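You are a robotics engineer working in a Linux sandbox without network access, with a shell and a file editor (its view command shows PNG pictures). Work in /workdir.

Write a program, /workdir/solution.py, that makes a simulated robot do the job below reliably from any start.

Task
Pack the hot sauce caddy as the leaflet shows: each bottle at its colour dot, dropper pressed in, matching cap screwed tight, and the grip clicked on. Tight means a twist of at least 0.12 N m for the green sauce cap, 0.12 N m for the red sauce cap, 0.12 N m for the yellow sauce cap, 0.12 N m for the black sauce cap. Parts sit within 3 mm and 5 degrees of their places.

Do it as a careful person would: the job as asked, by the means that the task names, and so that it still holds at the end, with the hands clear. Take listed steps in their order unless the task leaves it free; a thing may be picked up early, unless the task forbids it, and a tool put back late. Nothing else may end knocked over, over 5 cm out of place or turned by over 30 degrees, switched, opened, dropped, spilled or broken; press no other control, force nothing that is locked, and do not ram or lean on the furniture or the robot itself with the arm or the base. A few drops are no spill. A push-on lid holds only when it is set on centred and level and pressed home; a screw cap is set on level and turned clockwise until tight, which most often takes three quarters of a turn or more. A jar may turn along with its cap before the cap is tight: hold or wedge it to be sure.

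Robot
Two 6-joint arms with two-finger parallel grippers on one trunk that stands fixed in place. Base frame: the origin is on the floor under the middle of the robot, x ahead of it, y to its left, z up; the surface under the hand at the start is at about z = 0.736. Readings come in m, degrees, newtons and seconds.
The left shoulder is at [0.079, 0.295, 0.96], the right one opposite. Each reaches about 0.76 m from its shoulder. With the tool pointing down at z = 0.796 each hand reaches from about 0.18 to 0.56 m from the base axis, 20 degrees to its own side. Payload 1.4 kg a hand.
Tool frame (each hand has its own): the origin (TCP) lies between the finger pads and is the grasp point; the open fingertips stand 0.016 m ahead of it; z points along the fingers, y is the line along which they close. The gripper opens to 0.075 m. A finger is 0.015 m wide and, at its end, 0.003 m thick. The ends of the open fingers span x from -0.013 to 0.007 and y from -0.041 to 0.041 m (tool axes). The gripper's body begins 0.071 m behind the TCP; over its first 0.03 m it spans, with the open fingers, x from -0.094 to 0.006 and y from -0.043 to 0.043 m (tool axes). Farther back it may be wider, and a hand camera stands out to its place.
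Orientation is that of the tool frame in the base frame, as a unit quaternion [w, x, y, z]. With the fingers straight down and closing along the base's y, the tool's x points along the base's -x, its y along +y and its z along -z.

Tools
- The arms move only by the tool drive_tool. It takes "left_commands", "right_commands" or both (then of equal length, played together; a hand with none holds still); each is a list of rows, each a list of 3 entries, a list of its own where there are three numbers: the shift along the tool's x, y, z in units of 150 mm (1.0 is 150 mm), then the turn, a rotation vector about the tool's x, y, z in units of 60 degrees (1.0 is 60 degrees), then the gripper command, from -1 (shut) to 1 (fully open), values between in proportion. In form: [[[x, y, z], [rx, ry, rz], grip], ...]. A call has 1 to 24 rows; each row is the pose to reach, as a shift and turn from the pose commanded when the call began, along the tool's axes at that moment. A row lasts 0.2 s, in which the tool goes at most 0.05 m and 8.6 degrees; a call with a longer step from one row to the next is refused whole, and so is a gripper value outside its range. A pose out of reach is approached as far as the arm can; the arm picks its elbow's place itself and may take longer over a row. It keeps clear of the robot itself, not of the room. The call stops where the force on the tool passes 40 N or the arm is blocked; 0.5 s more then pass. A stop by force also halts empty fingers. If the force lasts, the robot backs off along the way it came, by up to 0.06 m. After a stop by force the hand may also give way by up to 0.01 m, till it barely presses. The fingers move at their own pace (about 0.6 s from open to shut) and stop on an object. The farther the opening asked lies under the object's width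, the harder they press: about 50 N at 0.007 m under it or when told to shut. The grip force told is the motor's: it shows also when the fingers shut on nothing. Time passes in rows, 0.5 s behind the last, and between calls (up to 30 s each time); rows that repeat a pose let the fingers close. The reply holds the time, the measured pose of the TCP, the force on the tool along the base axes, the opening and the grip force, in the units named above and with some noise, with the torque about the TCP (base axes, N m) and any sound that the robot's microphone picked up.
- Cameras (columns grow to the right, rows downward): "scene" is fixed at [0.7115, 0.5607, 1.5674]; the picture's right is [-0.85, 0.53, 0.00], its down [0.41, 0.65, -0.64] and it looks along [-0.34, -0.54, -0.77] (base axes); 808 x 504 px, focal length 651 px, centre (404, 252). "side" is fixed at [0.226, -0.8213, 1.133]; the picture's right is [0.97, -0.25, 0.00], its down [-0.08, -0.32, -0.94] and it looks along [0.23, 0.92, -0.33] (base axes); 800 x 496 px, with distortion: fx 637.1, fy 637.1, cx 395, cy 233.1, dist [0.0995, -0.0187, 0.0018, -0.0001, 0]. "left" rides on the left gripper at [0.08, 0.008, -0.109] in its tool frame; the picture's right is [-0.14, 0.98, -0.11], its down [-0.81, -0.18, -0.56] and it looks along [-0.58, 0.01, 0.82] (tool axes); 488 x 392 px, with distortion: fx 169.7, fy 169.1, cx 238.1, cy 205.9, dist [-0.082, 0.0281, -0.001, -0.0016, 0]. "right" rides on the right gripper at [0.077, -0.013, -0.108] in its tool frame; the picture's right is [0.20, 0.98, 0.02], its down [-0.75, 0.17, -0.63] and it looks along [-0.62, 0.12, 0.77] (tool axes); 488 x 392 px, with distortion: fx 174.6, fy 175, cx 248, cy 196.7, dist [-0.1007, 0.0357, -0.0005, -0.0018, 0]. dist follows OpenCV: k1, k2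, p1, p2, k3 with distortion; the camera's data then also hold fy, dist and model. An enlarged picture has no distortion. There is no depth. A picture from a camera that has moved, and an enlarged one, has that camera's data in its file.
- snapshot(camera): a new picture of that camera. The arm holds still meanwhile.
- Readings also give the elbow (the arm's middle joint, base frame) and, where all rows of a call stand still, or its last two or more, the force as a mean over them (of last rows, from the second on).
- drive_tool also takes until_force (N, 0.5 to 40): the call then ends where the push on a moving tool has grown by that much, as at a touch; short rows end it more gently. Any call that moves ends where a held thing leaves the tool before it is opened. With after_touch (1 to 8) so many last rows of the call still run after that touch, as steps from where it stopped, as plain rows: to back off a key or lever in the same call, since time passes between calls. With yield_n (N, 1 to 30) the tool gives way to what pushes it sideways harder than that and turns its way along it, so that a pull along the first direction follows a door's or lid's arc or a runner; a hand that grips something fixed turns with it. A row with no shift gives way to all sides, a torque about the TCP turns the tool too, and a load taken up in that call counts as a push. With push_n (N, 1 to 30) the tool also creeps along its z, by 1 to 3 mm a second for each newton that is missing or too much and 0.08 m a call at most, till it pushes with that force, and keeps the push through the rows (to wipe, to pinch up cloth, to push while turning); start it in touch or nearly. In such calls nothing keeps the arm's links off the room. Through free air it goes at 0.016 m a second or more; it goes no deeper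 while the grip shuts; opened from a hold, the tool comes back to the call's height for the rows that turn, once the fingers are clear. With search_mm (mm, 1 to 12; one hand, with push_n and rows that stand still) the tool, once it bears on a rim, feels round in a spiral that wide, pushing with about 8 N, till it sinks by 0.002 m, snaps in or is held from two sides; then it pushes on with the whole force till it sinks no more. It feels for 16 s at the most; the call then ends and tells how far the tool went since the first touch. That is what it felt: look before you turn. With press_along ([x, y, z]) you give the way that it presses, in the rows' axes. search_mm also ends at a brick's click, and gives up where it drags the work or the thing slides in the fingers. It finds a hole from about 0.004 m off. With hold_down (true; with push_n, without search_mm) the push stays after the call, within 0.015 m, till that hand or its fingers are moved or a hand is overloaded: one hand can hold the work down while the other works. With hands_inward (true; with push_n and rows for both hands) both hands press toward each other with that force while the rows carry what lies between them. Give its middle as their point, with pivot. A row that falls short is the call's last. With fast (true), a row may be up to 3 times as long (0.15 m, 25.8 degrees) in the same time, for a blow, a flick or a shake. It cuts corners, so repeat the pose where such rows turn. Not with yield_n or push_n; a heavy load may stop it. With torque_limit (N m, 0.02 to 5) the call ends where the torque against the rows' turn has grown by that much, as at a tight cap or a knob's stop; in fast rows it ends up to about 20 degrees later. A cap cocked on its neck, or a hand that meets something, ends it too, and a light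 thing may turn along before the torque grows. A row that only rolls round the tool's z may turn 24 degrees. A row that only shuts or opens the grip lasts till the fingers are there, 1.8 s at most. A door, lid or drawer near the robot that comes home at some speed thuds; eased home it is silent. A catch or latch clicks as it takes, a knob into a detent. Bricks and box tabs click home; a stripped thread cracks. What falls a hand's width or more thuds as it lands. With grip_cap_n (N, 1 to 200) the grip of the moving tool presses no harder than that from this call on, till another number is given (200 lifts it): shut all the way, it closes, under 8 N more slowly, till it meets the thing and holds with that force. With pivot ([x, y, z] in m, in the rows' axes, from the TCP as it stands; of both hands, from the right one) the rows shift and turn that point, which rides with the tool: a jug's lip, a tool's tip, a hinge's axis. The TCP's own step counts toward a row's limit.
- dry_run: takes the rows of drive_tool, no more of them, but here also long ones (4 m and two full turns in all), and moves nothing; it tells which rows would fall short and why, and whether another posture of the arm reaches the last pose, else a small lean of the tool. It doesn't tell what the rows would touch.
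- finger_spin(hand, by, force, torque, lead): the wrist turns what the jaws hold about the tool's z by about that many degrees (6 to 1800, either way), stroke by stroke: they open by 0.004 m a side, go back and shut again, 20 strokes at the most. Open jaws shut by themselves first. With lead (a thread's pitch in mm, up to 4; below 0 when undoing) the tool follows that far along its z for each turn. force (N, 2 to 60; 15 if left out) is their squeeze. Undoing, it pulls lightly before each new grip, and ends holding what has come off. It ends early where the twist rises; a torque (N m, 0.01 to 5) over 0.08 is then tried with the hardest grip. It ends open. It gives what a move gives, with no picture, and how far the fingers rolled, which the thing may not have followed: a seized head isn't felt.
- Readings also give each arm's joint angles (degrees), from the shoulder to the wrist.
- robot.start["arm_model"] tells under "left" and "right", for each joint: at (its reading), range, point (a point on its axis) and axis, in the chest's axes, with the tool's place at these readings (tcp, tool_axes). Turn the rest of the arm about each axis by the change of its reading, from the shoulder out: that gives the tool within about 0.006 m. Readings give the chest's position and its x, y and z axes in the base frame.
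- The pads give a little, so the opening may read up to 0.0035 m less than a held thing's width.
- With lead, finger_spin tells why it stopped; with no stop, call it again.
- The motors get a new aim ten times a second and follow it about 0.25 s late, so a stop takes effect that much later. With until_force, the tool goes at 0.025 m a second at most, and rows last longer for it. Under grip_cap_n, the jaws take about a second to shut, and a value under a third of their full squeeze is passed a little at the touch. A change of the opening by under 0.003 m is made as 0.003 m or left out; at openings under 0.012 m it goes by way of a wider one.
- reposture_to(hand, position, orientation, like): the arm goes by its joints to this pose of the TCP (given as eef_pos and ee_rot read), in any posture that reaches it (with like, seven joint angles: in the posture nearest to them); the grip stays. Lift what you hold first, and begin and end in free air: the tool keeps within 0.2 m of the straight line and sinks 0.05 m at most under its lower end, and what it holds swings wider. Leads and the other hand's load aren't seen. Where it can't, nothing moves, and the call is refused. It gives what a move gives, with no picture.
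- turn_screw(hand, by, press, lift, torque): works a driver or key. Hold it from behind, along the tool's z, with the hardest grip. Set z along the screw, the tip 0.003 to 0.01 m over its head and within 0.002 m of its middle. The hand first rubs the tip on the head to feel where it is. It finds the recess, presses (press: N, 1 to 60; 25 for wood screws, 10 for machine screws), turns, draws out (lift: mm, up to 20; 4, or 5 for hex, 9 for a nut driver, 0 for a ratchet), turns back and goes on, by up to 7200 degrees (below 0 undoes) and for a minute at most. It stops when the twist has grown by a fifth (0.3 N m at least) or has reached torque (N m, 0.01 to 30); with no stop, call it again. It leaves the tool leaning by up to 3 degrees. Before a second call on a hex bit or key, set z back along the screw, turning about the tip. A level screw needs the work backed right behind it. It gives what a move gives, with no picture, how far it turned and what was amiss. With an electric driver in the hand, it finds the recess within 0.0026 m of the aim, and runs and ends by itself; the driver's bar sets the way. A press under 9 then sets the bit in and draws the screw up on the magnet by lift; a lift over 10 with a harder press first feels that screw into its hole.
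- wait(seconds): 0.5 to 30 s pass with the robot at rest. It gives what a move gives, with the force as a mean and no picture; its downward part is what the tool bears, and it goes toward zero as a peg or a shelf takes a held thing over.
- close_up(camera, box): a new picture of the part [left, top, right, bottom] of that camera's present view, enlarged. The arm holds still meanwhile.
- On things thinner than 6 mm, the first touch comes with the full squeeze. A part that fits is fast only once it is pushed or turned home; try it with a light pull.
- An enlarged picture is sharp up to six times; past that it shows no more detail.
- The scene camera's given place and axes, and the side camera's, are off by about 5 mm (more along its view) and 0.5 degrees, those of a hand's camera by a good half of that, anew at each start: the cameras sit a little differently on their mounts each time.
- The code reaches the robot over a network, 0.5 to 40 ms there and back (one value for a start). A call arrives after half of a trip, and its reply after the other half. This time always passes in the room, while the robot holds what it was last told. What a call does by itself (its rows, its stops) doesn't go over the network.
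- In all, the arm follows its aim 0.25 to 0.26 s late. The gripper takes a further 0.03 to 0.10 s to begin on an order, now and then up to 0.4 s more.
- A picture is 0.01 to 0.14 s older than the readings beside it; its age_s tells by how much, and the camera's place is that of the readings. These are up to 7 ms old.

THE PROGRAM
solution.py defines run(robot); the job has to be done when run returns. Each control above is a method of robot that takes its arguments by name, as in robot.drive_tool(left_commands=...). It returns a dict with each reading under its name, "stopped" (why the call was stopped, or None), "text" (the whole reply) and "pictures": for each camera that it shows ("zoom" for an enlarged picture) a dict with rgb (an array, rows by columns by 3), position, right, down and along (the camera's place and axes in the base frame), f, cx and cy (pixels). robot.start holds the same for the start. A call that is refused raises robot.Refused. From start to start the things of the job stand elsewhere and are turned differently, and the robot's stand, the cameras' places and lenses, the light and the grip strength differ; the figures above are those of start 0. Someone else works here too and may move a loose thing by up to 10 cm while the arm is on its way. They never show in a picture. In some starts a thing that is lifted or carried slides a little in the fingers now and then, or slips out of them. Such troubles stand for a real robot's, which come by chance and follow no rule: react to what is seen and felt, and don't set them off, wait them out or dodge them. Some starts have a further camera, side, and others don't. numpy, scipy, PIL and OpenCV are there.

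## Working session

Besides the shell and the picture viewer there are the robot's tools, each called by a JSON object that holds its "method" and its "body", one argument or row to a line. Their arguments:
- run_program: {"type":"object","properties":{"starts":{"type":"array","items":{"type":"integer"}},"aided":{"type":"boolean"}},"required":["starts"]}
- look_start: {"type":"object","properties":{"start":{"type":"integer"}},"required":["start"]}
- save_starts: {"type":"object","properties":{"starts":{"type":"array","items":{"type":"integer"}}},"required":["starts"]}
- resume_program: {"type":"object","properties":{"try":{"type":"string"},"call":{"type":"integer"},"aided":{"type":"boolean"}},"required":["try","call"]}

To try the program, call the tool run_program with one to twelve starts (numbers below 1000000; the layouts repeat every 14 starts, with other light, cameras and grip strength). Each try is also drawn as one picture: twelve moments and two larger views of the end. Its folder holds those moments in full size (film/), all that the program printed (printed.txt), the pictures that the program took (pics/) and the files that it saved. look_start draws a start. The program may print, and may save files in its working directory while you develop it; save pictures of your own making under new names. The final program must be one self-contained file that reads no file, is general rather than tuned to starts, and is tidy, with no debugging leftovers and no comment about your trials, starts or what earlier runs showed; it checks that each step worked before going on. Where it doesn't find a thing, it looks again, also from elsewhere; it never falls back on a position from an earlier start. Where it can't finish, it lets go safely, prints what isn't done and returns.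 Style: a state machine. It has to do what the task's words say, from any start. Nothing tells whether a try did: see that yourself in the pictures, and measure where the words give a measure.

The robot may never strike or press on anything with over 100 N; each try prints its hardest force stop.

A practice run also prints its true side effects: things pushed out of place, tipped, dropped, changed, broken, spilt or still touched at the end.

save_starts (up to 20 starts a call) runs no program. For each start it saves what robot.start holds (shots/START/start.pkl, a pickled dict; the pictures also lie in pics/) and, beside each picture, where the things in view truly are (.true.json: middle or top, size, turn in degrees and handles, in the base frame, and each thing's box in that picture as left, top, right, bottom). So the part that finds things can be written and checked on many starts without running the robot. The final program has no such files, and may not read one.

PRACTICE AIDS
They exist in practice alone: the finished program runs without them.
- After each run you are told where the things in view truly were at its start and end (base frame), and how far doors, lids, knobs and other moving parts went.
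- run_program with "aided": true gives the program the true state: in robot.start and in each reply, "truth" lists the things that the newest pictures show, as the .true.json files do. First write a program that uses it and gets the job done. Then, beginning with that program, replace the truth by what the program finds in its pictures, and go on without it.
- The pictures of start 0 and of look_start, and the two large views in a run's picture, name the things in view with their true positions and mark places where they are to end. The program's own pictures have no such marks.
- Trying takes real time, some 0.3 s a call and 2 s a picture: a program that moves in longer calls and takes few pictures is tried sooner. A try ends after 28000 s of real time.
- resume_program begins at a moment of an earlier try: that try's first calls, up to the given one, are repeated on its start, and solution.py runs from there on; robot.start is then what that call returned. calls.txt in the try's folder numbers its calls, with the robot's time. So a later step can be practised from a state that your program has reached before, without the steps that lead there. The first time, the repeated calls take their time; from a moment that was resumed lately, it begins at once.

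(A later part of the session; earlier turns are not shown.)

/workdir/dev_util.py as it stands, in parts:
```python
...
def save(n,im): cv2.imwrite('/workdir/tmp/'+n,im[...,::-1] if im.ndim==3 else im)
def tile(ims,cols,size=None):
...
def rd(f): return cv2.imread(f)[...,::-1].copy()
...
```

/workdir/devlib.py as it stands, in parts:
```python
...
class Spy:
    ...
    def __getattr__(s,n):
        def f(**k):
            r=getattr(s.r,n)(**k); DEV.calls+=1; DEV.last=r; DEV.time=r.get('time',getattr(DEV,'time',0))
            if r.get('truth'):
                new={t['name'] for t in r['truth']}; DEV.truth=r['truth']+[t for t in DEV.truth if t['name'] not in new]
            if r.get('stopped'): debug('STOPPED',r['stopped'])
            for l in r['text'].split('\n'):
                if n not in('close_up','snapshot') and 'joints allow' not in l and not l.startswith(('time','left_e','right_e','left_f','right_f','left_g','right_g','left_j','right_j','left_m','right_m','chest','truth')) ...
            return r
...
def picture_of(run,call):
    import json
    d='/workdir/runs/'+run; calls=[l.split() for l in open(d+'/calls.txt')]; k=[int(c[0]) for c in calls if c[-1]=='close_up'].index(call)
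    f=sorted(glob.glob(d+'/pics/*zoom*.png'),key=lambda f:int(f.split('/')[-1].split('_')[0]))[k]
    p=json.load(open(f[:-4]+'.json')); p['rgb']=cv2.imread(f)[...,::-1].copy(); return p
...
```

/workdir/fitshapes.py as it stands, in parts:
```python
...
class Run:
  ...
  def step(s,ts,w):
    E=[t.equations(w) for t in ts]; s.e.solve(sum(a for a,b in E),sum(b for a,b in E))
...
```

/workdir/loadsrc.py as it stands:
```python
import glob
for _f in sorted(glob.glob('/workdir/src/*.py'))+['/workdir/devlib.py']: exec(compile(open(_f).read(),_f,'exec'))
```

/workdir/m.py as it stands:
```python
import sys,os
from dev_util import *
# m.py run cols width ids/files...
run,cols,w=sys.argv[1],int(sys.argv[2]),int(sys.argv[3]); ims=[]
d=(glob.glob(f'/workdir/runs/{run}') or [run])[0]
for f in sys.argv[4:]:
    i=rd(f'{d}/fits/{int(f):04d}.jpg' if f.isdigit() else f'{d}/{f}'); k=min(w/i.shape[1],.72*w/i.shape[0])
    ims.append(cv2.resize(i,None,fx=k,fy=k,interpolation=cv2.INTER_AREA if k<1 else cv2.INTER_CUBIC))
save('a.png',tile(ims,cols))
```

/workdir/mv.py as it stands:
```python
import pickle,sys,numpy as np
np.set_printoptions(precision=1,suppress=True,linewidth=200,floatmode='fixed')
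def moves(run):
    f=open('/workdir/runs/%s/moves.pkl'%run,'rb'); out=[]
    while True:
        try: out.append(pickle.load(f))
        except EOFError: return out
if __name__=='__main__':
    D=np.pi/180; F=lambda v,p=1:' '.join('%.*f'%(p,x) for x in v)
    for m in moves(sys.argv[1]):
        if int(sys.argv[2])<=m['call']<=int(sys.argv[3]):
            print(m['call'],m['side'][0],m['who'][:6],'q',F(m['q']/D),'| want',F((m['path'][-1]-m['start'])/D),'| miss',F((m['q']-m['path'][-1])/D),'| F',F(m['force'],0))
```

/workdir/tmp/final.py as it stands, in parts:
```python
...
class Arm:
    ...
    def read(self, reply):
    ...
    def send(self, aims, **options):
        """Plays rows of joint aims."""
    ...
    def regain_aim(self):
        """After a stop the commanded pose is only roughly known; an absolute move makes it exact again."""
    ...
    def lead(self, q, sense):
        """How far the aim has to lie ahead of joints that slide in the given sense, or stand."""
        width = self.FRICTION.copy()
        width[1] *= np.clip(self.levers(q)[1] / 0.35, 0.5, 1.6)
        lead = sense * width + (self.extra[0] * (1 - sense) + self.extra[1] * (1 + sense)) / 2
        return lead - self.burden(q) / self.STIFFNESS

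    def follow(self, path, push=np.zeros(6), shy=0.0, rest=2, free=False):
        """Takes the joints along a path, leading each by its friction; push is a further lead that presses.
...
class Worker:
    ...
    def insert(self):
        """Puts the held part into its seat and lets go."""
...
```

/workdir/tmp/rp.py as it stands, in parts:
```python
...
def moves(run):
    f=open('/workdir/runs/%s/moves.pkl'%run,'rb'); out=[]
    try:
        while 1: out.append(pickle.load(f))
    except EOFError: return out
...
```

```bash
cd /workdir; grep TROUBLE runs/046_*/log.txt | sed 's/runs.046_//;s/.log.txt//' | cut -c1-90; echo; grep "dropper\|TROUBLE\|rival" runs/046_start43/log.txt | grep -v "line_up\|judge\|inserted" | awk '{n=substr($1,2)+0} n<130||n>690' | sed 's/  */ /g' | cut -c1-150 | head -75
```

```text
start38:[633] TROUBLE DROPPERS the dropper isn't where it was
start38:[722] TROUBLE DROPPERS the dropper isn't where it was
start43:[697] TROUBLE DROPPERS the fingers missed the dropper
start43:[773] TROUBLE DROPPERS no hand can move the dropper as it seems to lie
start43:[835] TROUBLE DROPPERS no hand can move the dropper as it seems to lie
start43:[897] TROUBLE DROPPERS the dropper isn't in sight
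start43:[956] TROUBLE DROPPERS no hand can move the dropper as it seems to lie
start43:[1021] TROUBLE DROPPERS the dropper isn't in sight
start43:[1080] TROUBLE DROPPERS no hand can move the dropper as it seems to lie
start43:[1141] TROUBLE DROPPERS the dropper isn't in sight
start43:[1200] TROUBLE DROPPERS no hand can move the dropper as it seems to lie
start43:[1262] TROUBLE DROPPERS no hand can move the dropper as it seems to lie
start43:[1324] TROUBLE DROPPERS the dropper has been tried too often
start45:[250] TROUBLE BOTTLES the black bottle isn't where it was
start47:[736] TROUBLE DROPPERS the dropper isn't where it was
start52:[647] TROUBLE DROPPERS the dropper isn't where it was
start52:[692] TROUBLE DROPPERS the dropper isn't where it was
start52:[782] TROUBLE DROPPERS the dropper is the other way round
start52:[846] TROUBLE DROPPERS the dropper is the other way round
start52:[891] TROUBLE DROPPERS the fingers missed the dropper

[70] candidate dropper 0.38 [ 508.7 -398.7 744.0]
[72] fit dropper x2 1 #38 ri 0.95/1.0 d2.3 #39 sc 0.95/1.0 d2.4
[72] found dropper [ 508.9 -398.9 749.8] yaw -7.2 tilt 1.0 | true [ 509.0 -399.0 749.0] yaw -166.0 tilt 0
[72] candidate dropper 0.33 [ 381.2 -296.2 751.5]
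[74] fit dropper x2 0 #40 ri 0.97/1.0 d1.5 #41 sc 0.92/1.0 d1.5
[74] found dropper [ 380.8 -297.2 759.0] yaw -7.9 tilt 1.2 | true [ 380.0 -297.0 758.0] yaw 72.0 tilt 0
[74] candidate dropper 0.28 [ 473.7 -308.7 751.6]
[77] fit dropper x2 2 #42 le 0.90/0.7 d1.2 #43 ri 0.93/1.0 d1.5 #44 sc 0.93/1.0 d1.5
[77] found dropper [ 474.2 -309.7 758.9] yaw -5.8 tilt 0.6 | true [ 474.0 -310.0 758.0] yaw -35.0 tilt 0
[77] candidate dropper 0.27 [ 608.7 -376.2 744.0]
[79] rival 0.79 > 0.50
[79] fit dropper x2 1 #45 ri 0.88/1.0 d1.1 #46 sc 0.91/1.0 d1.2
[79] found dropper [ 608.2 -377.0 750.6] yaw -88.9 tilt 50.7 | true [ 608.0 -377.0 750.0] yaw -142.0 tilt 50
[697] TROUBLE DROPPERS the fingers missed the dropper
[731] fit dropper x2 0 #320 le !0.27/0.8 d0.0 #321 ri !0.21/1.0 d0.0 #322 sc !0.04/1.0 d0.0
[734] fit dropper x2 0 #323 le !0.23/0.8 d0.0 #324 ri !0.21/1.0 d0.0 #325 sc !0.06/1.0 d0.0
[737] fit dropper x2 0 #326 le !0.20/0.8 d0.0 #327 ri !0.21/1.0 d0.0 #328 sc !0.05/1.0 d0.0
[765] candidate dropper 0.21 [ 578.7 -370.7 743.5]
[768] fit dropper x2 0 #329 le !0.73/0.8 d1.6 #330 ri !0.74/1.0 d1.7 #331 sc !0.42/1.0 d1.7
[768] candidate dropper 0.14 [358.7 206.8 743.5]
[770] fit dropper x2 0 #332 le !0.15/1.0 d0.0 #333 ri !0.08/0.7 d0.0
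[770] candidate dropper 0.14 [697.2 7.3 743.5]
[773] rival 1.05 > 0.00
[773] fit dropper x2 16 #334 le 0.90/0.3 d10.1 #335 ri 0.90/0.3 d10.3 #336 sc 0.88/0.3 d10.0
[773] found dropper [699.9 13.5 741.4] yaw -6.8 tilt 36.4 | true [416.0 -51.0 880.0] yaw 58.0 tilt 0
[773] fetch dropper direct inf plan inf
[773] TROUBLE DROPPERS no hand can move the dropper as it seems to lie
[827] candidate dropper 0.17 [ 576.7 -371.2 743.8]
[829] fit dropper x2 0 #348 ri !0.52/1.0 d0.0 #349 sc !0.51/1.0 d0.0
[829] candidate dropper 0.17 [ 318.7 -188.7 741.3]
[832] fit dropper x2 0 #350 le !0.28/1.0 d0.0 #351 ri !0.07/1.0 d0.0 #352 sc !0.00/1.0 d0.0
[832] candidate dropper 0.15 [ 703.7 -186.7 748.8]
[835] rival 0.57 > 0.00
[835] fit dropper x2 16 #353 le 0.79/0.9 d8.7 #354 ri 0.79/1.0 d8.0 #355 sc !0.36/0.9 d8.3
[835] found dropper [ 708.5 -184.4 747.1] yaw 23.0 tilt 41.0 | true [ 577.0 -370.0 749.0] yaw -115.0 tilt 118
[835] fetch dropper direct inf plan inf
[835] TROUBLE DROPPERS no hand can move the dropper as it seems to lie
[890] candidate dropper 0.19 [ 568.2 -373.7 748.7]
[892] rival 0.23 > 0.19
[892] fit dropper x2 0 #370 ri !0.61/1.0 d0.0 #371 sc !0.24/1.0 d0.0
[892] candidate dropper 0.19 [ 576.7 -370.7 743.7]
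[894] rival 0.30 > 0.29
[894] fit dropper x2 0 #372 ri !0.70/1.0 d0.0 #373 sc !0.38/1.0 d0.0
[894] candidate dropper 0.18 [694.2 -60.7 753.7]
[897] rival 0.32 > 0.00
[897] rival 0.53 > 0.32
[897] fit dropper x2 0 #374 le !0.76/0.7 d3.1 #375 ri !0.74/0.2 d3.2 #376 sc !0.34/0.6 d3.2
[897] MISSING dropper [ 708.4 -184.3 746.6] yaw 23.1 tilt 41.0 | true [ 577.0 -370.0 749.0] yaw -115.0 tilt 118
[897] TROUBLE DROPPERS the dropper isn't in sight
[950] candidate dropper 0.19 [ 576.7 -368.7 743.7]
[953] rival 0.38 > 0.00
[953] fit dropper x2 0 #390 le !0.74/0.7 d2.0 #391 ri !0.66/1.0 d2.2 #392 sc !0.27/1.0 d2.1
[953] candidate dropper 0.17 [ 713.7 -173.7 741.2]
[956] fit dropper x2 10 #393 le 0.90/0.6 d7.3 #394 ri 0.86/0.6 d7.6 #395 sc !0.33/0.6 d7.4
[956] found dropper [ 715.0 -173.3 741.9] yaw 19.3 tilt 29.1 | true [ 577.0 -370.0 749.0] yaw -115.0 tilt 118
[956] fetch dropper direct inf plan inf
[956] TROUBLE DROPPERS no hand can move the dropper as it seems to lie
[1015] candidate dropper 0.20 [ 576.7 -371.2 743.4]
[1018] rival 0.64 > 0.54
[1018] fit dropper x2 0 #411 le !0.78/0.7 d2.8 #412 ri !0.70/1.0 d3.1 #413 sc !0.52/1.0 d3.0
[1018] candidate dropper 0.16 [680.7 31.8 748.4]
[1021] rival 0.34 > 0.00
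[1021] fit dropper x2 0 #414 le !0.46/0.8 d0.0 #415 ri !0.46/1.0 d0.0 #416 sc !0.38/0.9 d0.0
[1021] candidate dropper 0.15 [701.2 11.3 740.9]
[1021] fit dropper x2 0 
[1021] MISSING dropper [ 714.9 -173.3 742.0] yaw 19.5 tilt 28.8 | true [ 577.0 -370.0 749.0] yaw -115.0 tilt 118
[1021] TROUBLE DROPPERS the dropper isn't in sight
[1075] candidate dropper 0.18 [ 574.7 -375.2 740.9]
[1077] fit dropper x2 0 #428 ri !0.31/1.0 d0.0 #429 sc !0.20/1.0 d0.0
[1077] candidate dropper 0.15 [ 716.2 -203.7 740.9]
[1080] fit dropper x2 13 #430 le !0.48/0.6 d4.4 #431 ri 0.86/0.7 d4.4 #432 sc 0.73/0.6 d4.4
[1080] found dropper [ 720.7 -203.9 749.6] yaw 22.4 tilt 49.9 | true [ 577.0 -370.0 749.0] yaw -115.0 tilt 118
[1080] fetch dropper direct inf plan inf
[1080] TROUBLE DROPPERS no hand can move the dropper as it seems to lie
[1135] candidate dropper 0.19 [696.2 -58.2 750.6]
```

```bash
cd /workdir && ./L 046_start43 670 705 170 -f; python mv.py 046_start43 675 704 | cut -c1-150;  python m.py 046_start43 6 210 $(seq 311 316) 329 330 331 411 412 413 334 335 353 354 393 431
```

```text
[676] fit green bottle x2 2 #295 ri 0.91/0.8 d0.9 #296 sc 0.93/0.6 d0.3
[679] fit dropper x2 2 #297 le 0.96/0.9 d1.3 #298 ri 0.96/1.0 d1.3 #299 sc 0.99/1.0 d1.3
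[679] judge dropper True [-0.1 -0.2 -0.1] t[0.3 -0.6]
[679] STATE DROPPERS t 575 cpu 57 mb 446
[679] fetch dropper direct 4.2 plan 4.2 right [-5.8 -3.4 23.1] slant 45 goal [417.1 -0.9 131.0] [-0.0 0.0 1.0]
[682] fit dropper x2 2 #300 le 0.90/0.9 d0.5 #301 ri 0.94/1.0 d0.9
[686] fit dropper x2 2 #302 le 0.86/0.8 d0.3 #303 ri 0.93/1.0 d0.6
[691] regain right [-0.0 -0.0 0.0 0.0 0.1 0.0]
[697] TROUBLE DROPPERS the fingers missed the dropper
[697] STATE RECOVER t 596 cpu 58 mb 446
[699] regain left [0.1 0.1 -0.0 0.0 0.0 -0.0]
[705] regain right [-0.0 0.1 -0.1 0.1 0.0 -0.0]
680 r travel q -18.3 60.3 56.8 46.8 74.7 50.2 | want -60.2 45.7 -36.1 -6.7 -27.5 10.9 | miss -0.1 -0.7 1.7 -0.8 -0.1 -0.0 | F -5 2 0
683 r glide q -16.6 67.1 46.8 51.9 78.0 54.0 | want 1.6 7.1 -10.8 6.0 3.0 3.8 | miss 0.1 -0.3 0.8 -1.0 0.3 -0.0 | F -5 1 0
684 r glide q -16.3 71.9 42.9 51.1 77.8 54.3 | want 0.4 4.5 -3.8 -0.5 -0.3 0.5 | miss -0.1 0.2 -0.1 -0.3 0.1 -0.2 | F -6 2 1
687 r settle q -16.8 71.9 41.6 51.6 77.1 53.8 | want -0.5 0.0 0.0 0.3 -0.9 -0.6 | miss 0.1 0.1 -1.3 0.3 0.2 0.1 | F 2 -1 -0
688 r settle q -16.5 70.1 45.8 49.5 77.4 53.5 | want 0.4 -0.9 2.5 -1.3 0.3 -0.3 | miss -0.1 -1.0 1.6 -0.8 0.0 -0.0 | F 6 -2 -1
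689 r settle q -16.6 70.2 46.0 48.7 76.9 53.7 | want 0.0 0.4 0.0 -0.5 -0.3 0.2 | miss -0.1 -0.3 0.2 -0.3 -0.2 -0.0 | F -5 1 1
690 r settle q -16.3 70.3 45.3 49.2 77.8 53.7 | want 0.4 0.0 0.0 0.2 0.9 0.0 | miss -0.1 0.1 -0.7 0.2 -0.1 0.0 | F 2 -1 0
692 r settle q -16.4 71.4 44.0 49.9 77.4 53.4 | want -0.0 0.9 -1.2 1.2 -0.6 -0.2 | miss 0.0 0.2 -0.1 -0.4 0.1 -0.1 | F -7 1 1
693 r settle q -16.7 71.3 43.8 50.6 76.6 53.4 | want -0.5 0.0 0.0 0.4 -0.9 0.0 | miss 0.2 -0.0 -0.2 0.2 0.0 0.0 | F -4 1 -0
694 r settle q -16.6 71.2 43.5 50.5 77.2 53.2 | want 0.0 0.0 0.0 0.0 0.8 -0.2 | miss 0.1 -0.1 -0.3 -0.1 -0.2 0.0 | F -4 0 0
695 r settle q -16.2 71.2 42.0 51.4 78.0 53.5 | want 0.4 0.0 0.0 0.4 0.9 0.3 | miss -0.1 -0.0 -1.6 0.5 -0.1 -0.1 | F -4 0 1
696 r settle q -16.7 71.2 43.8 50.9 77.3 53.8 | want -0.5 -0.2 2.2 -1.2 -0.7 0.2 | miss 0.0 0.1 -0.4 0.6 0.0 0.2 | F 5 -1 -0
700 l let_go q -7.8 1.4 95.5 63.0 73.6 -26.3 | want 0.0 0.0 0.0 0.0 0.0 0.0 | miss 0.0 0.0 -0.0 -0.0 -0.1 0.0 | F 0 -0 -1
702 l glide q -7.9 2.5 90.1 67.6 73.6 -26.3 | want -0.3 1.0 -5.6 4.7 -0.1 -0.3 | miss 0.2 0.1 0.2 -0.2 0.1 0.3 | F -2 -1 -2
703 l let_go q -8.0 3.8 82.9 73.6 73.7 -26.4 | want -0.3 1.7 -7.7 6.1 -0.1 -0.3 | miss 0.2 -0.4 0.4 -0.1 0.2 0.2 | F -3 -1 -2
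704 l travel q -7.7 0.8 96.1 63.0 73.6 -26.0 | want 0.3 -2.6 13.2 -10.7 -0.0 0.5 | miss -0.0 -0.4 0.0 0.1 -0.1 -0.0 | F 2 1 1
```

View /workdir/tmp/a.png

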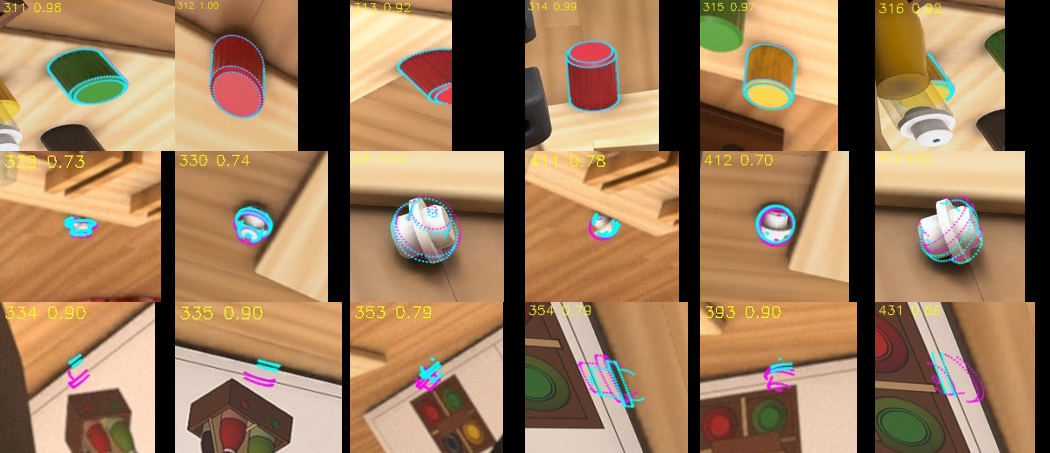

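```bash
cd /workdir && cat > tmp/q.py <<'E'
__name__='x'; exec(open('/workdir/tmp/rp.py').read())
np.set_printoptions(precision=2)
M=[]
for r in sorted(glob.glob('/workdir/runs/04[346]_*')):
    r=r.split('/')[-1]; prev={}
    for m in moves(r):
        m['run']=r; m['prev']=prev.get(m['side']); prev[m['side']]=m
        if m['who']=='settle' and len(m['path'])==1: M.append(m)
q=np.array([m['q'] for m in M])/DEG; want=np.array([m['path'][-1]-m['start'] for m in M])/DEG; miss=np.array([m['q']-m['path'][-1] for m in M])/DEG
for lo,hi in((20,40),(40,50),(50,60),(60,75),(75,90),(90,180)):
    k=(q[:,2]>=lo)&(q[:,2]<hi); z=k&(np.abs(want[:,2])<.02)
    print(lo,hi,k.sum(),'rms miss',np.sqrt((miss[k]**2).mean(0)),'| still j3: n',z.sum(),'moved>.3: %.2f'%(np.abs(miss[z,2])>.3).mean(),'mean %.2f'%miss[z,2].mean())
np.set_printoptions(precision=1)
for m,w,e in zip(M,want,miss):
    if abs(w[2])<.02 and abs(e[2])>.8:
        p=m['prev']; print(m['run'][4:],m['call'],'q',m['q'][1:5]/DEG,'daim',(m['aim']-p['aim'])/DEG,'prev aim-q',(p['aim']-p['q'])[1:4]/DEG,'aim-q',(m['aim']-m['q'])[1:4]/DEG,'miss %.1f'%e[2])
E
python tmp/q.py | sed 's/  */ /g' | cut -c1-200 | head -50
```

```text
20 40 733 rms miss [0.07 0.31 0.73 0.39 0.12 0.13] | still j3: n 560 moved>.3: 0.43 mean -0.06
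40 50 569 rms miss [0.07 0.23 0.43 0.29 0.11 0.13] | still j3: n 451 moved>.3: 0.25 mean -0.03
50 60 1247 rms miss [0.07 0.20 0.22 0.24 0.10 0.13] | still j3: n 1150 moved>.3: 0.10 mean 0.02
60 75 2347 rms miss [0.07 0.20 0.16 0.24 0.12 0.15] | still j3: n 2321 moved>.3: 0.05 mean 0.02
75 90 1385 rms miss [0.07 0.16 0.11 0.25 0.12 0.18] | still j3: n 1385 moved>.3: 0.03 mean 0.01
90 180 1169 rms miss [0.08 0.15 0.08 0.35 0.14 0.24] | still j3: n 1169 moved>.3: 0.02 mean 0.00
start14 427 q [46.5 63.1 68.2 89.1] daim [ 0.1 2.9 0.2 0.7 -0.8 -0.0] prev aim-q [-1.9 -0.6 0.1] aim-q [ 0.8 -1.3 1.0] miss 0.9
start14 1035 q [52.7 46.0 75.9 78.7] daim [-0.2 3.3 -1.2 2.0 1.7 0.0] prev aim-q [-1.8 1.0 -0.9] aim-q [ 0.2 1.3 -0.5] miss -1.5
start14 1138 q [51.2 48.8 73.4 78.1] daim [-0.4 -3.3 -0.4 -1.4 0.4 0.5] prev aim-q [1.3 0.3 0.4] aim-q [-1.9 0.9 -0.9] miss -0.9
start14 1955 q [45.0 59.3 58.7 89.7] daim [ 0.1 -3.3 0.3 -1.7 -0.1 0.0] prev aim-q [ 1.2 -0.6 0.7] aim-q [-2.0 0.8 -1.3] miss -1.1
start16 1093 q [43.1 59.1 70.8 80.5] daim [ 0.4 4.4 -1.1 0.8 -2.0 -0.2] prev aim-q [-2.1 1.2 -0.9] aim-q [ 1.3 -0.7 0.4] miss 0.8
start18 1135 q [51.3 40.1 68.3 85.2] daim [-0.1 3.0 0.5 1.2 -0.1 0.0] prev aim-q [-1.2 -0.7 -0.2] aim-q [ 1.7 -1.1 1.0] miss 0.9
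start18 1772 q [45.7 54.7 67.3 82.4] daim [ 0.1 2.8 0.0 1.1 -0.0 -0.0] prev aim-q [-1.5 -0.2 -0.2] aim-q [ 1.2 -1.0 0.9] miss 0.8
start19 386 q [ 49.3 49.8 84.1 101.2] daim [-0.4 -3.0 0.1 -0.1 -0.0 0.1] prev aim-q [ 0.3 -0.5 0.3] aim-q [-2.5 1.0 -0.8] miss -1.5
start19 513 q [39.4 59.3 59.9 81.2] daim [ 0.0 2.9 0.7 -1.4 -0.0 0.8] prev aim-q [-2.1 -1.3 -0.5] aim-q [ 0.6 -1.7 -0.4] miss 1.1
start19 526 q [40.0 58.6 61.0 81.3] daim [ 0.1 -1.6 0.1 1.1 0.1 -1.3] prev aim-q [ 0.7 -0.9 -0.7] aim-q [-0.8 -1.6 0.3] miss 0.9
start22 1858 q [44.0 61.0 54.3 84.8] daim [-0.3 1.7 -1.0 1.1 0.4 -0.0] prev aim-q [-2.0 1.1 -1.2] aim-q [ 0.0 -0.8 0.3] miss 0.9
start23 898 q [53.0 40.3 81.5 71.6] daim [ 0.1 -3.4 0.2 -0.7 -1.2 -0.7] prev aim-q [ 1.2 -0.7 0.1] aim-q [-2.1 0.6 -0.5] miss -1.1
start23 900 q [53.6 38.9 83.0 71.6] daim [ 0.0 -3.1 -0.3 0.2 -0.6 -0.0] prev aim-q [ 0.9 -0.2 0.6] aim-q [-2.2 0.6 -0.0] miss -1.1
start23 1119 q [55.8 35.0 70.1 77.7] daim [ 0.4 -3.1 -0.5 0.1 -0.2 0.0] prev aim-q [ 1.2 0.2 -0.6] aim-q [-0.8 -1.2 0.4] miss 0.8
start23 1130 q [56.8 33.9 71.0 77.5] daim [ 0.3 -3.5 1.3 -1.7 -0.5 0.5] prev aim-q [ 1.8 -1.8 1.1] aim-q [-2.2 1.1 -1.2] miss -1.5
start23 1132 q [56.8 33.5 70.6 77.5] daim [ 0.1 -1.9 -0.1 -1.0 1.1 1.1] prev aim-q [-0.1 -0.4 0.4] aim-q [-1.9 0.5 -0.4] miss -1.0
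start23 1136 q [55.9 37.6 69.2 77.7] daim [-0.0 3.3 0.3 0.3 0.1 -0.1] prev aim-q [-1.3 -0.8 -0.1] aim-q [ 1.9 -2.7 1.1] miss 2.2
start23 1174 q [56.5 34.7 70.4 77.7] daim [ 0.1 -1.7 0.5 -0.3 0.6 0.6] prev aim-q [-0.0 -0.9 0.3] aim-q [-1.7 0.6 -0.2] miss -0.9
start23 1186 q [55.8 36.5 69.5 78.1] daim [ 0.1 3.2 -0.2 -0.1 -1.1 -0.5] prev aim-q [-1.4 -0.3 -0.1] aim-q [ 1.8 -1.3 0.6] miss 0.9
start23 1202 q [56.3 35.0 70.0 77.6] daim [ 0.4 -3.6 0.9 -0.7 -1.3 1.2] prev aim-q [ 1.7 -1.6 1.0] aim-q [-1.9 0.7 -0.2] miss -1.4
start23 1224 q [56.3 34.9 70.5 77.8] daim [ 0.0 -3.1 -0.2 0.4 0.0 0.0] prev aim-q [ 1.3 -0.3 0.2] aim-q [-1.7 0.4 -0.1] miss -0.9
start23 1225 q [56.3 35.7 70.3 77.8] daim [ 0.0 3.5 -0.9 0.4 0.0 -0.5] prev aim-q [-1.7 0.4 -0.1] aim-q [ 1.7 -1.3 0.5] miss 0.8
start23 1236 q [54.4 38.8 68.4 78.0] daim [ 0.4 -3.6 1.1 -0.7 -0.0 1.4] prev aim-q [ 1.7 -1.6 0.9] aim-q [-0.7 -1.8 0.7] miss 1.3
start23 1269 q [55.6 37.4 69.0 78.0] daim [-0.0 3.5 -1.2 0.8 1.2 -0.0] prev aim-q [-1.4 0.7 -0.5] aim-q [ 1.9 -1.3 0.6] miss 0.8
start23 1270 q [55.6 35.7 69.4 78.0] daim [ 0.0 -3.5 0.8 -0.9 -0.6 -0.7] prev aim-q [ 1.9 -1.3 0.6] aim-q [-1.6 1.3 -0.7] miss -1.7
start23 1288 q [55.3 37.6 68.6 78.0] daim [ 0.5 -3.8 1.2 -1.8 1.4 -0.5] prev aim-q [ 2.0 -2.0 1.5] aim-q [-1.8 0.1 -0.6] miss -0.8
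start23 1329 q [55.6 38.3 68.2 77.7] daim [ 0.1 3.4 -0.6 -0.4 0.0 0.0] prev aim-q [-1.9 0.0 0.1] aim-q [ 1.6 -1.7 0.6] miss 1.1
start23 1614 q [45.9 54.4 71.3 90.9] daim [ 0.1 -2.5 -0.5 0.3 0.0 1.1] prev aim-q [ 0.6 0.3 -0.2] aim-q [-1.8 0.7 -0.6] miss -1.0
start24 841 q [47.2 50.0 55.7 92.1] daim [ 0.2 1.9 -1.4 0.5 -0.8 -0.1] prev aim-q [-2.1 1.4 -1.5] aim-q [-0.2 -1.1 0.1] miss 1.2
start24 1171 q [55.6 36.9 57.3 71.9] daim [ 0.1 3.5 -0.7 1.4 1.0 0.5] prev aim-q [-1.8 0.5 -0.9] aim-q [ 1.5 -1.5 0.7] miss 1.3
start24 1206 q [55.3 37.7 56.9 71.8] daim [-0.4 3.6 0.3 1.6 -0.8 0.1] prev aim-q [-1.7 -0.8 -0.7] aim-q [ 1.7 -1.8 0.9] miss 1.3
start24 1208 q [55.3 35.6 57.6 71.6] daim [-0.3 -3.5 0.6 1.4 -1.6 -1.2] prev aim-q [ 1.4 -1.2 -0.0] aim-q [-1.9 0.8 -0.0] miss -1.3
start24 1235 q [55.1 36.1 57.8 71.8] daim [ 0.3 -1.9 1.6 -0.3 -0.0 1.3] prev aim-q [ 2.0 -2.2 1.6] aim-q [ 0.1 0.9 -0.4] miss -1.5
start24 1245 q [55.6 36.4 57.1 72.1] daim [-0.0 -3.4 0.8 -0.8 -0.6 0.9] prev aim-q [ 1.5 -1.5 1.1] aim-q [-1.9 0.4 -0.3] miss -1.0
start24 1267 q [55.6 35.6 57.5 72.3] daim [ 0.3 -1.1 -0.2 -0.2 1.7 -0.1] prev aim-q [ 1.1 -0.2 0.3] aim-q [ 0.1 0.5 -0.2] miss -0.9
start24 1274 q [54.7 39.6 55.6 71.9] daim [-0.0 3.3 0.0 -0.0 0.7 1.3] prev aim-q [-1.5 -0.4 0.1] aim-q [ 1.6 -2.1 0.6] miss 1.7
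start24 1326 q [54.1 39.2 55.3 71.8] daim [-0.3 -2.1 1.5 -1.2 -0.8 0.4] prev aim-q [-0.2 -2.0 1.3] aim-q [-2.2 0.4 -0.5] miss -0.9
start24 1366 q [54.6 37.7 57.1 72.0] daim [-0.0 -3.4 0.2 0.7 -0.6 1.3] prev aim-q [ 1.3 -1.0 1.0] aim-q [-2.0 0.6 -0.4] miss -1.0
start25 2282 q [35.0 76.5 48.1 92.5] daim [-0.1 2.1 0.8 -0.6 -0.1 -1.4] prev aim-q [-0.9 -0.9 0.3] aim-q [ 1.0 -1.0 0.5] miss 0.9
start19 588 q [54.2 43.5 60.1 84.8] daim [-0.4 -1.7 1.0 -1.4 -2.0 -0.8] prev aim-q [ 1.7 -1.4 1.0] aim-q [-0.3 0.5 -1.0] miss -0.8
start19 1220 q [52.1 33.2 79.8 76.9] daim [-0.1 0.0 -0.1 -0.8 -0.0 1.2] prev aim-q [-1.8 -0.3 -0.2] aim-q [-1.6 0.5 -0.9] miss -0.9
start19 1334 q [49.4 44.2 72.1 76.9] daim [ 0.1 -2.7 -0.4 0.8 -1.0 1.0] prev aim-q [ 0.8 0.0 -0.7] aim-q [-1.7 1.1 -0.6] miss -1.5
start19 1777 q [37.3 67.2 72.7 74.4] daim [ 0.0 2.9 0.1 -0.7 0.6 1.7] prev aim-q [-1.4 -0.3 0.5] aim-q [ 1.6 -1.0 0.4] miss 0.9
start28 1776 q [69.4 72.4 65.3 11.8] daim [-0.0 -0.1 0.0 -0.1 0.1 0.1] prev aim-q [-1.8 0.2 -1.1] aim-q [-1.0 -0.8 0.9] miss 0.9
```

```bash
cd /workdir && f(){ grep "dropper\|TROUBLE\|rival" runs/$1/log.txt | grep -v "line_up\|judge\|inserted" | awk "{n=substr(\$1,2)+0} $2" | sed 's/  */ /g;s/dropper //' | cut -c1-135; echo; }; f 046_start52 'n<215||(n>640&&n<700)||(n>775&&n<935)'; f 046_start47 '(n>728&&n<770)'; ./L 046_start45 236 252 150 -f
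```

```text
[85] candidate 0.36 [388.2 -21.2 757.7]
[88] fit x2 0 #52 le 0.94/1.0 d1.0 #53 ri 0.93/1.0 d1.1 #54 sc 0.94/1.0 d1.1
[88] found [387.7 -21.9 766.0] yaw -7.2 tilt 0.8 | true [387.0 -23.0 765.0] yaw -25.0 tilt 0
[88] candidate 0.33 [531.2 -81.2 757.8]
[90] fit x2 1 #55 le 0.88/1.0 d0.4 #56 sc 0.96/1.0 d0.5
[90] found [531.5 -81.4 766.1] yaw -12.1 tilt 0.3 | true [532.0 -82.0 765.0] yaw 69.0 tilt 0
[90] candidate 0.32 [668.7 -68.7 757.7]
[91] fit x2 0 #57 sc 0.97/1.0 d0.3
[91] found [668.5 -68.7 766.4] yaw -7.5 tilt 0.6 | true [670.0 -69.0 765.0] yaw 113.0 tilt 0
[91] candidate 0.20 [434.2 -58.7 750.2]
[94] rival 1.23 > 0.53
[94] fit x2 1 #58 le 0.91/1.0 d1.0 #59 ri 0.90/1.0 d1.1 #60 sc 0.90/1.0 d1.2
[94] found [434.7 -58.0 766.8] yaw -37.6 tilt 50.2 | true [435.0 -59.0 766.0] yaw -170.0 tilt 50
[131] fit x2 0 #93 le 0.93/1.0 d0.1 #94 ri 0.92/1.0 d0.1 #95 sc 0.95/1.0 d0.0
[134] fit x2 1 #96 le 0.89/1.0 d0.2 #97 ri 0.92/1.0 d0.2 #98 sc 0.95/1.0 d0.2
[136] fit x2 1 #99 le 0.86/0.6 d0.2 #100 sc 0.94/1.0 d0.3
[139] fit x2 0 #101 le 0.86/1.0 d0.1 #102 ri 0.87/1.0 d0.2 #103 sc 0.91/1.0 d0.1
[643] fit x2 4 #319 le 0.95/0.9 d0.7 #320 ri 0.93/0.6 d1.8 #321 sc 0.89/0.4 d0.4
[646] fit x2 0 
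[647] fit x2 0 
[647] TROUBLE DROPPERS the isn't where it was
[679] fit x2 3 #335 le 0.90/0.8 d0.1 #336 ri 0.95/0.8 d0.9 #337 sc 0.94/1.0 d0.2
[682] fit x2 1 #338 le 0.93/1.0 d0.4 #339 ri 0.89/1.0 d0.5 #340 sc 0.91/1.0 d0.4
[682] fetch direct 4.6 plan 4.6 right [-6.7 0.0 24.0] slant 45 goal [421.2 67.5 138.5] [0.0 0.0 1.0]
[688] fit x2 2 #341 le 0.93/1.0 d0.6 #342 ri 0.95/0.6 d1.3 #343 sc 0.95/0.9 d0.0
[691] fit x2 0 #344 le !0.73/0.4 d0.2
[692] fit x2 0 #345 le !0.75/0.4 d1.1
[692] TROUBLE DROPPERS the isn't where it was
[777] fit x2 1 #382 le 0.92/0.3 d0.3 #383 ri 0.99/1.0 d0.3 #384 sc 0.97/1.0 d0.2
[777] fetch direct 3.2 plan 3.2 right [-2.2 0.6 25.9] slant 10 goal [360.3 68.0 138.5] [0.0 0.0 1.0]
[779] fit x2 0 #385 ri 0.95/0.6 d0.9
[782] rival 0.35 > 0.30
[782] fit x2 14 #386 ri 0.88/0.3 d1.8
[782] TROUBLE DROPPERS the is the other way round
[811] fit x2 7 #399 ri 0.76/1.0 d1.9 #400 sc 0.94/1.0 d1.7
[811] fetch direct inf plan 14.2 right [-8.7 0.0 1.2] slant 130 goal [438.7 -62.2 24.0] [-0.8 0.0 -0.5]
[816] fit x2 0 #401 ri 0.89/1.0 d0.3 #402 sc 0.94/1.0 d0.1
[820] fit x2 1 #403 ri 0.95/1.0 d0.4 #404 sc 0.98/1.0 d0.1
[822] grasp [433.0 -58.1 766.6] yaw -38.5 tilt 130.2 | true [435.0 -59.0 766.0] yaw -170.0 tilt 50 gap 18.9 of 20.3
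[825] fit x2 1 #405 ri 0.88/0.7 d1.0 #406 sc 0.89/0.6 d1.0
[825] held [430.9 -59.9 780.0] yaw -38.4 tilt 130.2 | true [432.0 -60.0 779.0] yaw -170.0 tilt 50 [-0.0 -0.0 -0.1] [-0.8 -0.1 0.5]
[828] fit x2 2 #407 ri 0.91/0.8 d0.2 #408 sc 0.53/0.3 d0.5
[837] fit x2 0 #409 ri !0.89/1.0 d2.7 #410 sc !0.63/0.9 d2.9
[839] fit x2 4 #411 ri 0.94/1.0 d2.5 #412 sc 0.70/0.9 d2.6
[839] put down [432.8 -56.0 768.7] yaw -20.5 tilt 123.3 | true [435.0 -55.0 766.0] yaw -173.0 tilt 51
[839] fetch direct 6.0 plan 6.0 left [-10.5 0.0 10.2] slant 70 goal [360.1 67.8 138.5] [0.0 0.0 1.0]
[846] rival 0.98 > 0.52
[846] fit x2 20 #413 le 0.95/0.9 d2.2 #414 ri 0.85/0.9 d2.7 #415 sc 0.75/0.7 d1.8
[846] TROUBLE DROPPERS the is the other way round
[880] fit x2 2 #432 ri 0.83/1.0 d0.5 #433 sc 0.97/1.0 d0.5
[880] fetch direct 4.2 plan 4.2 right [-7.3 2.0 22.9] slant 52 goal [360.0 67.9 138.6] [0.0 0.0 1.0]
[885] fit x2 4 #434 ri 0.94/1.0 d1.6 #435 sc 0.95/1.0 d0.3
[888] fit x2 2 #436 ri 0.88/1.0 d0.7
[891] TROUBLE DROPPERS the fingers missed the dropper
[923] fit x2 2 #450 le 0.87/0.4 d1.1 #451 ri 0.91/1.0 d1.0 #452 sc 0.95/1.0 d1.1

[730] fit x2 4 #362 le 0.95/1.0 d1.6 #363 sc 0.94/0.9 d1.2 #364 si 0.99/0.9 d1.2
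[730] fetch direct 1.6 plan 1.6 right [-1.2 0.0 27.1] slant 10 goal [421.3 -25.1 146.3] [0.0 0.0 1.0]
[734] fit x2 0 #365 ri !0.12/1.0 d0.0 #366 sc !0.01/0.9 d0.0
[736] fit x2 0 #367 ri !0.08/1.0 d0.0 #368 sc !0.00/0.9 d0.0
[736] TROUBLE DROPPERS the isn't where it was
[761] rival 1.78 > 0.96

[237] fit black bottle x2 0 
[241] down [0.1 -0.3 0.5] t[0.2 0.1] [-1.5 0.9 -1.1]
[248] fit caddy x2 0 #124 le 0.89/0.5 d0.2 #125 ri 0.93/0.6 d0.1 #126 sc 0.95/0.7 d0.0
[249] fit black bottle x2 0 
[250] fit black bottle x2 0 
[250] TROUBLE BOTTLES the black bottle isn't where it was
[250] STATE RECOVER t 196 cpu 43 mb 433
[252] regain right [0.1 0.1 -0.1 0.1 0.0 0.0]
```

```bash
cd /workdir && cat > tmp/pv.py <<'E'
# pv.py cols width run:call ... -> tmp/a.png (raw pictures of calls)
import sys,glob; sys.path.insert(0,'/workdir')
from dev_util import *
cols,w=int(sys.argv[1]),int(sys.argv[2]); ims=[]
for a in sys.argv[3:]:
    if ':' in a: run,a=a.split(':')
    d='/workdir/runs/'+run; calls=[int(l.split()[0]) for l in open(d+'/calls.txt') if l.split()[-1]=='close_up']
    f=sorted(glob.glob(d+'/pics/*zoom*.png'),key=lambda f:int(f.split('/')[-1].split('_')[0]))[calls.index(int(a))]
    i=rd(f); i=cv2.resize(i,None,fx=w/i.shape[1],fy=w/i.shape[1],interpolation=cv2.INTER_AREA); cv2.putText(i,a,(3,14),0,.5,(255,255,0),1); ims.append(i)
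save('a.png',tile(ims,cols))
E
python tmp/pv.py 4 300 046_start43:681 682 685 686 046_start52:884 885 888 782; ./L 046_start52 886 945 150 | head -20; python mv.py 046_start52 886 891 | cut -c1-140; grep "settle" runs/046_start43/log.txt | grep "^\[69"
```

```text
[891] TROUBLE DROPPERS the fingers missed the dropper
[891] STATE RECOVER t 800 cpu 114 mb 844
[893] regain left [-0.1 -0.0 -0.0 0.1 0.1 -0.0]
[899] regain right [0.0 0.1 -0.1 0.1 0.0 -0.0]
[904] STATE SURVEY t 821 cpu 114 mb 844
[923] STATE CADDY t 830 cpu 116 mb 844
[923] make way grip 6.303535554701695
[936] regain left [-0.0 -0.0 -0.1 -0.0 -0.1 0.0]
[941] grasp grip [480.6 -113.0 770.4] yaw -57.4 tilt 0.6 | true [481.0 -112.0 769.0] yaw -57.0 tilt 0 gap 21.1 of 21.5
[945] held grip [481.8 -113.7 795.7] yaw -57.6 tilt 0.4 | true [482.0 -113.0 793.0] yaw -58.0 tilt 0 [0.1 0.2 0.0] [0.1 0.1 0.3]
886 r glide q 30.9 66.2 40.9 75.4 96.4 58.4 | want -0.6 -1.6 7.5 -3.8 0.3 -0.3 | miss 0.1 -0.2 0.7 -0.6 0.1 -0.2 | F 5 3 -0
887 r glide q 30.8 64.9 49.3 68.5 96.0 58.6 | want -0.2 -1.5 8.3 -6.7 -0.3 0.1 | miss 0.1 0.1 0.2 -0.3 -0.1 0.1 | F 5 3 -1
889 r settle q 30.9 64.9 49.2 68.5 96.2 58.6 | want 0.0 -0.2 0.0 0.0 0.2 -0.2 | miss 0.1 0.2 -0.0 0.1 0.1 0.2 | F 1 1 -1
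890 r settle q 30.9 64.8 49.2 68.5 95.9 58.5 | want 0.0 -0.2 0.0 0.0 -0.2 -0.2 | miss -0.0 0.1 0.0 0.0 -0.1 0.1 | F -0 0 0
[696]   settle [1.8 6.1 1.9 1.4 3.2 1.9 2.1 1.8 8.0 1.1]
```

View /workdir/tmp/a.png

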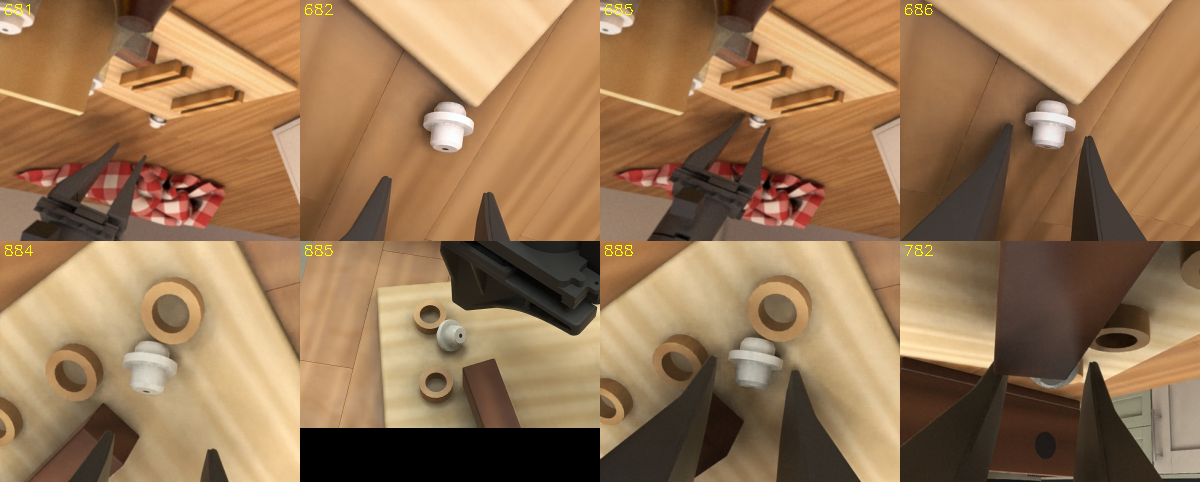

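```bash
cd /workdir && cat finger.json | head -c 900; echo; cat solution.py; cat > tmp/probe.py <<'E'
exec(open('/workdir/loadsrc.py').read())
def run(robot):
    robot=Spy(robot); job=Job(robot); st=job.station; a=st.arms[1]; a.regain_aim(); a.opening=.04; out=[]; rng=np.random.default_rng(1)
    home=np.array([-20,38,35,80,80,10])*DEG
    a.follow(np.linspace(a.q,np.array([-20,10,80,70,80,10])*DEG,12)[1:]); a.follow(np.linspace(a.q,home,12)[1:])
    for k in range(180):
        rows=(1,3,6)[k%3]; step=np.where(rng.random(6)<.7,np.sign(home-a.q+rng.normal(size=6)*.3*DEG),0)*rng.uniform(.15,.6,6)*DEG
        if abs(home[2]-a.q[2])<2.5*DEG: step[2]=0
        q0=a.q; aim=q0+step+a.lead(q0+step,np.sign(step)); aim0=a.aim
        a.send([*np.linspace(a.aim,aim,rows+1)[1:],aim]); out.append((rows,q0,step,aim0,aim,a.q))
    pickle.dump(out,open('probe.pkl','wb'))
E
cp tmp/probe.py solution.py
```

```text
[[5.538908416994695, -0.41258642345243557, 16.471242249133216], [6.457630022970542, 0.13924343515738102, -8.963785893374684], [8.654530533443955, 1.2452247274046504, -44.899021247596416], [7.109081114800986, 1.98718100702214, 11.20888329990613], [7.639078722796616, 6.3513636072936634, -14.850830863336004], [9.493998855983621, 18.894145039848585, -47.67520300053561], [-6.051366772751958, -0.2154338281652412, 14.151626246147087], [-29.106443096535237, 0.4039056814667923, -12.336614738530404], [6.464850295695928, 0.29187597142928456, 15.950827464460207]]
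exec(open('/workdir/loadsrc.py').read())
def run(robot): dev_run(robot)
```

{"method": "run_program", "body": {
  "starts": [43],
  "aided": true
}}

```text
start 43: the program ran to its end; ended at 260 s after 183 calls; force stops 0; side effects: none; picture: runs/047_start43/film.png
truly, at the start (base frame, m): sauce caddy middle [0.594, -0.051, 0.766], turned -94.0 degrees; low divider middle [0.541, -0.249, 0.772], turned 77.0 degrees; tall divider middle [0.582, -0.276, 0.833], turned 76.0 degrees; green sauce bottle middle [0.49, 0.128, 0.815], turned 137.0 degrees; red sauce bottle middle [0.619, 0.187, 0.815], turned 132.0 degrees; yellow sauce bottle middle [0.468, 0.243, 0.815], turned -8.0 degrees; black sauce bottle middle [0.568, 0.28, 0.815], turned -179.0 degrees; caddy grip middle [0.475, -0.194, 0.761], turned 161.0 degrees; dropper insert middle [0.474, -0.31, 0.758], turned -35.0 degrees; green sauce cap middle [0.374, 0.137, 0.765], turned -177.0 degrees; dropper insert middle [0.608, -0.377, 0.75], turned -142.0 degrees; red sauce cap middle [0.37, 0.292, 0.765], turned -127.0 degrees; dropper insert middle [0.509, -0.399, 0.749], turned -166.0 degrees; yellow sauce cap middle [0.413, 0.105, 0.765], turned -81.0 degrees; dropper insert middle [0.38, -0.297, 0.758], turned 72.0 degrees; black sauce cap middle [0.433, 0.195, 0.765], turned 97.0 degrees
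truly, at the end (base frame, m): sauce caddy middle [0.594, -0.051, 0.766], turned -94.0 degrees; low divider middle [0.541, -0.249, 0.772], turned 77.0 degrees; tall divider middle [0.582, -0.276, 0.833], turned 76.0 degrees; green sauce bottle middle [0.49, 0.128, 0.815], turned 137.0 degrees; red sauce bottle middle [0.619, 0.187, 0.815], turned 132.0 degrees; yellow sauce bottle middle [0.468, 0.243, 0.815], turned -8.0 degrees; black sauce bottle middle [0.568, 0.28, 0.815], turned -179.0 degrees; caddy grip middle [0.475, -0.194, 0.761], turned 161.0 degrees; dropper insert middle [0.474, -0.31, 0.758], turned -35.0 degrees; green sauce cap middle [0.374, 0.137, 0.765], turned -177.0 degrees; dropper insert middle [0.608, -0.377, 0.75], turned -142.0 degrees; red sauce cap middle [0.37, 0.292, 0.765], turned -127.0 degrees; dropper insert middle [0.509, -0.399, 0.749], turned -166.0 degrees; yellow sauce cap middle [0.413, 0.105, 0.765], turned -81.0 degrees; dropper insert middle [0.38, -0.297, 0.758], turned 72.0 degrees; black sauce cap middle [0.433, 0.195, 0.765], turned 97.0 degrees
```

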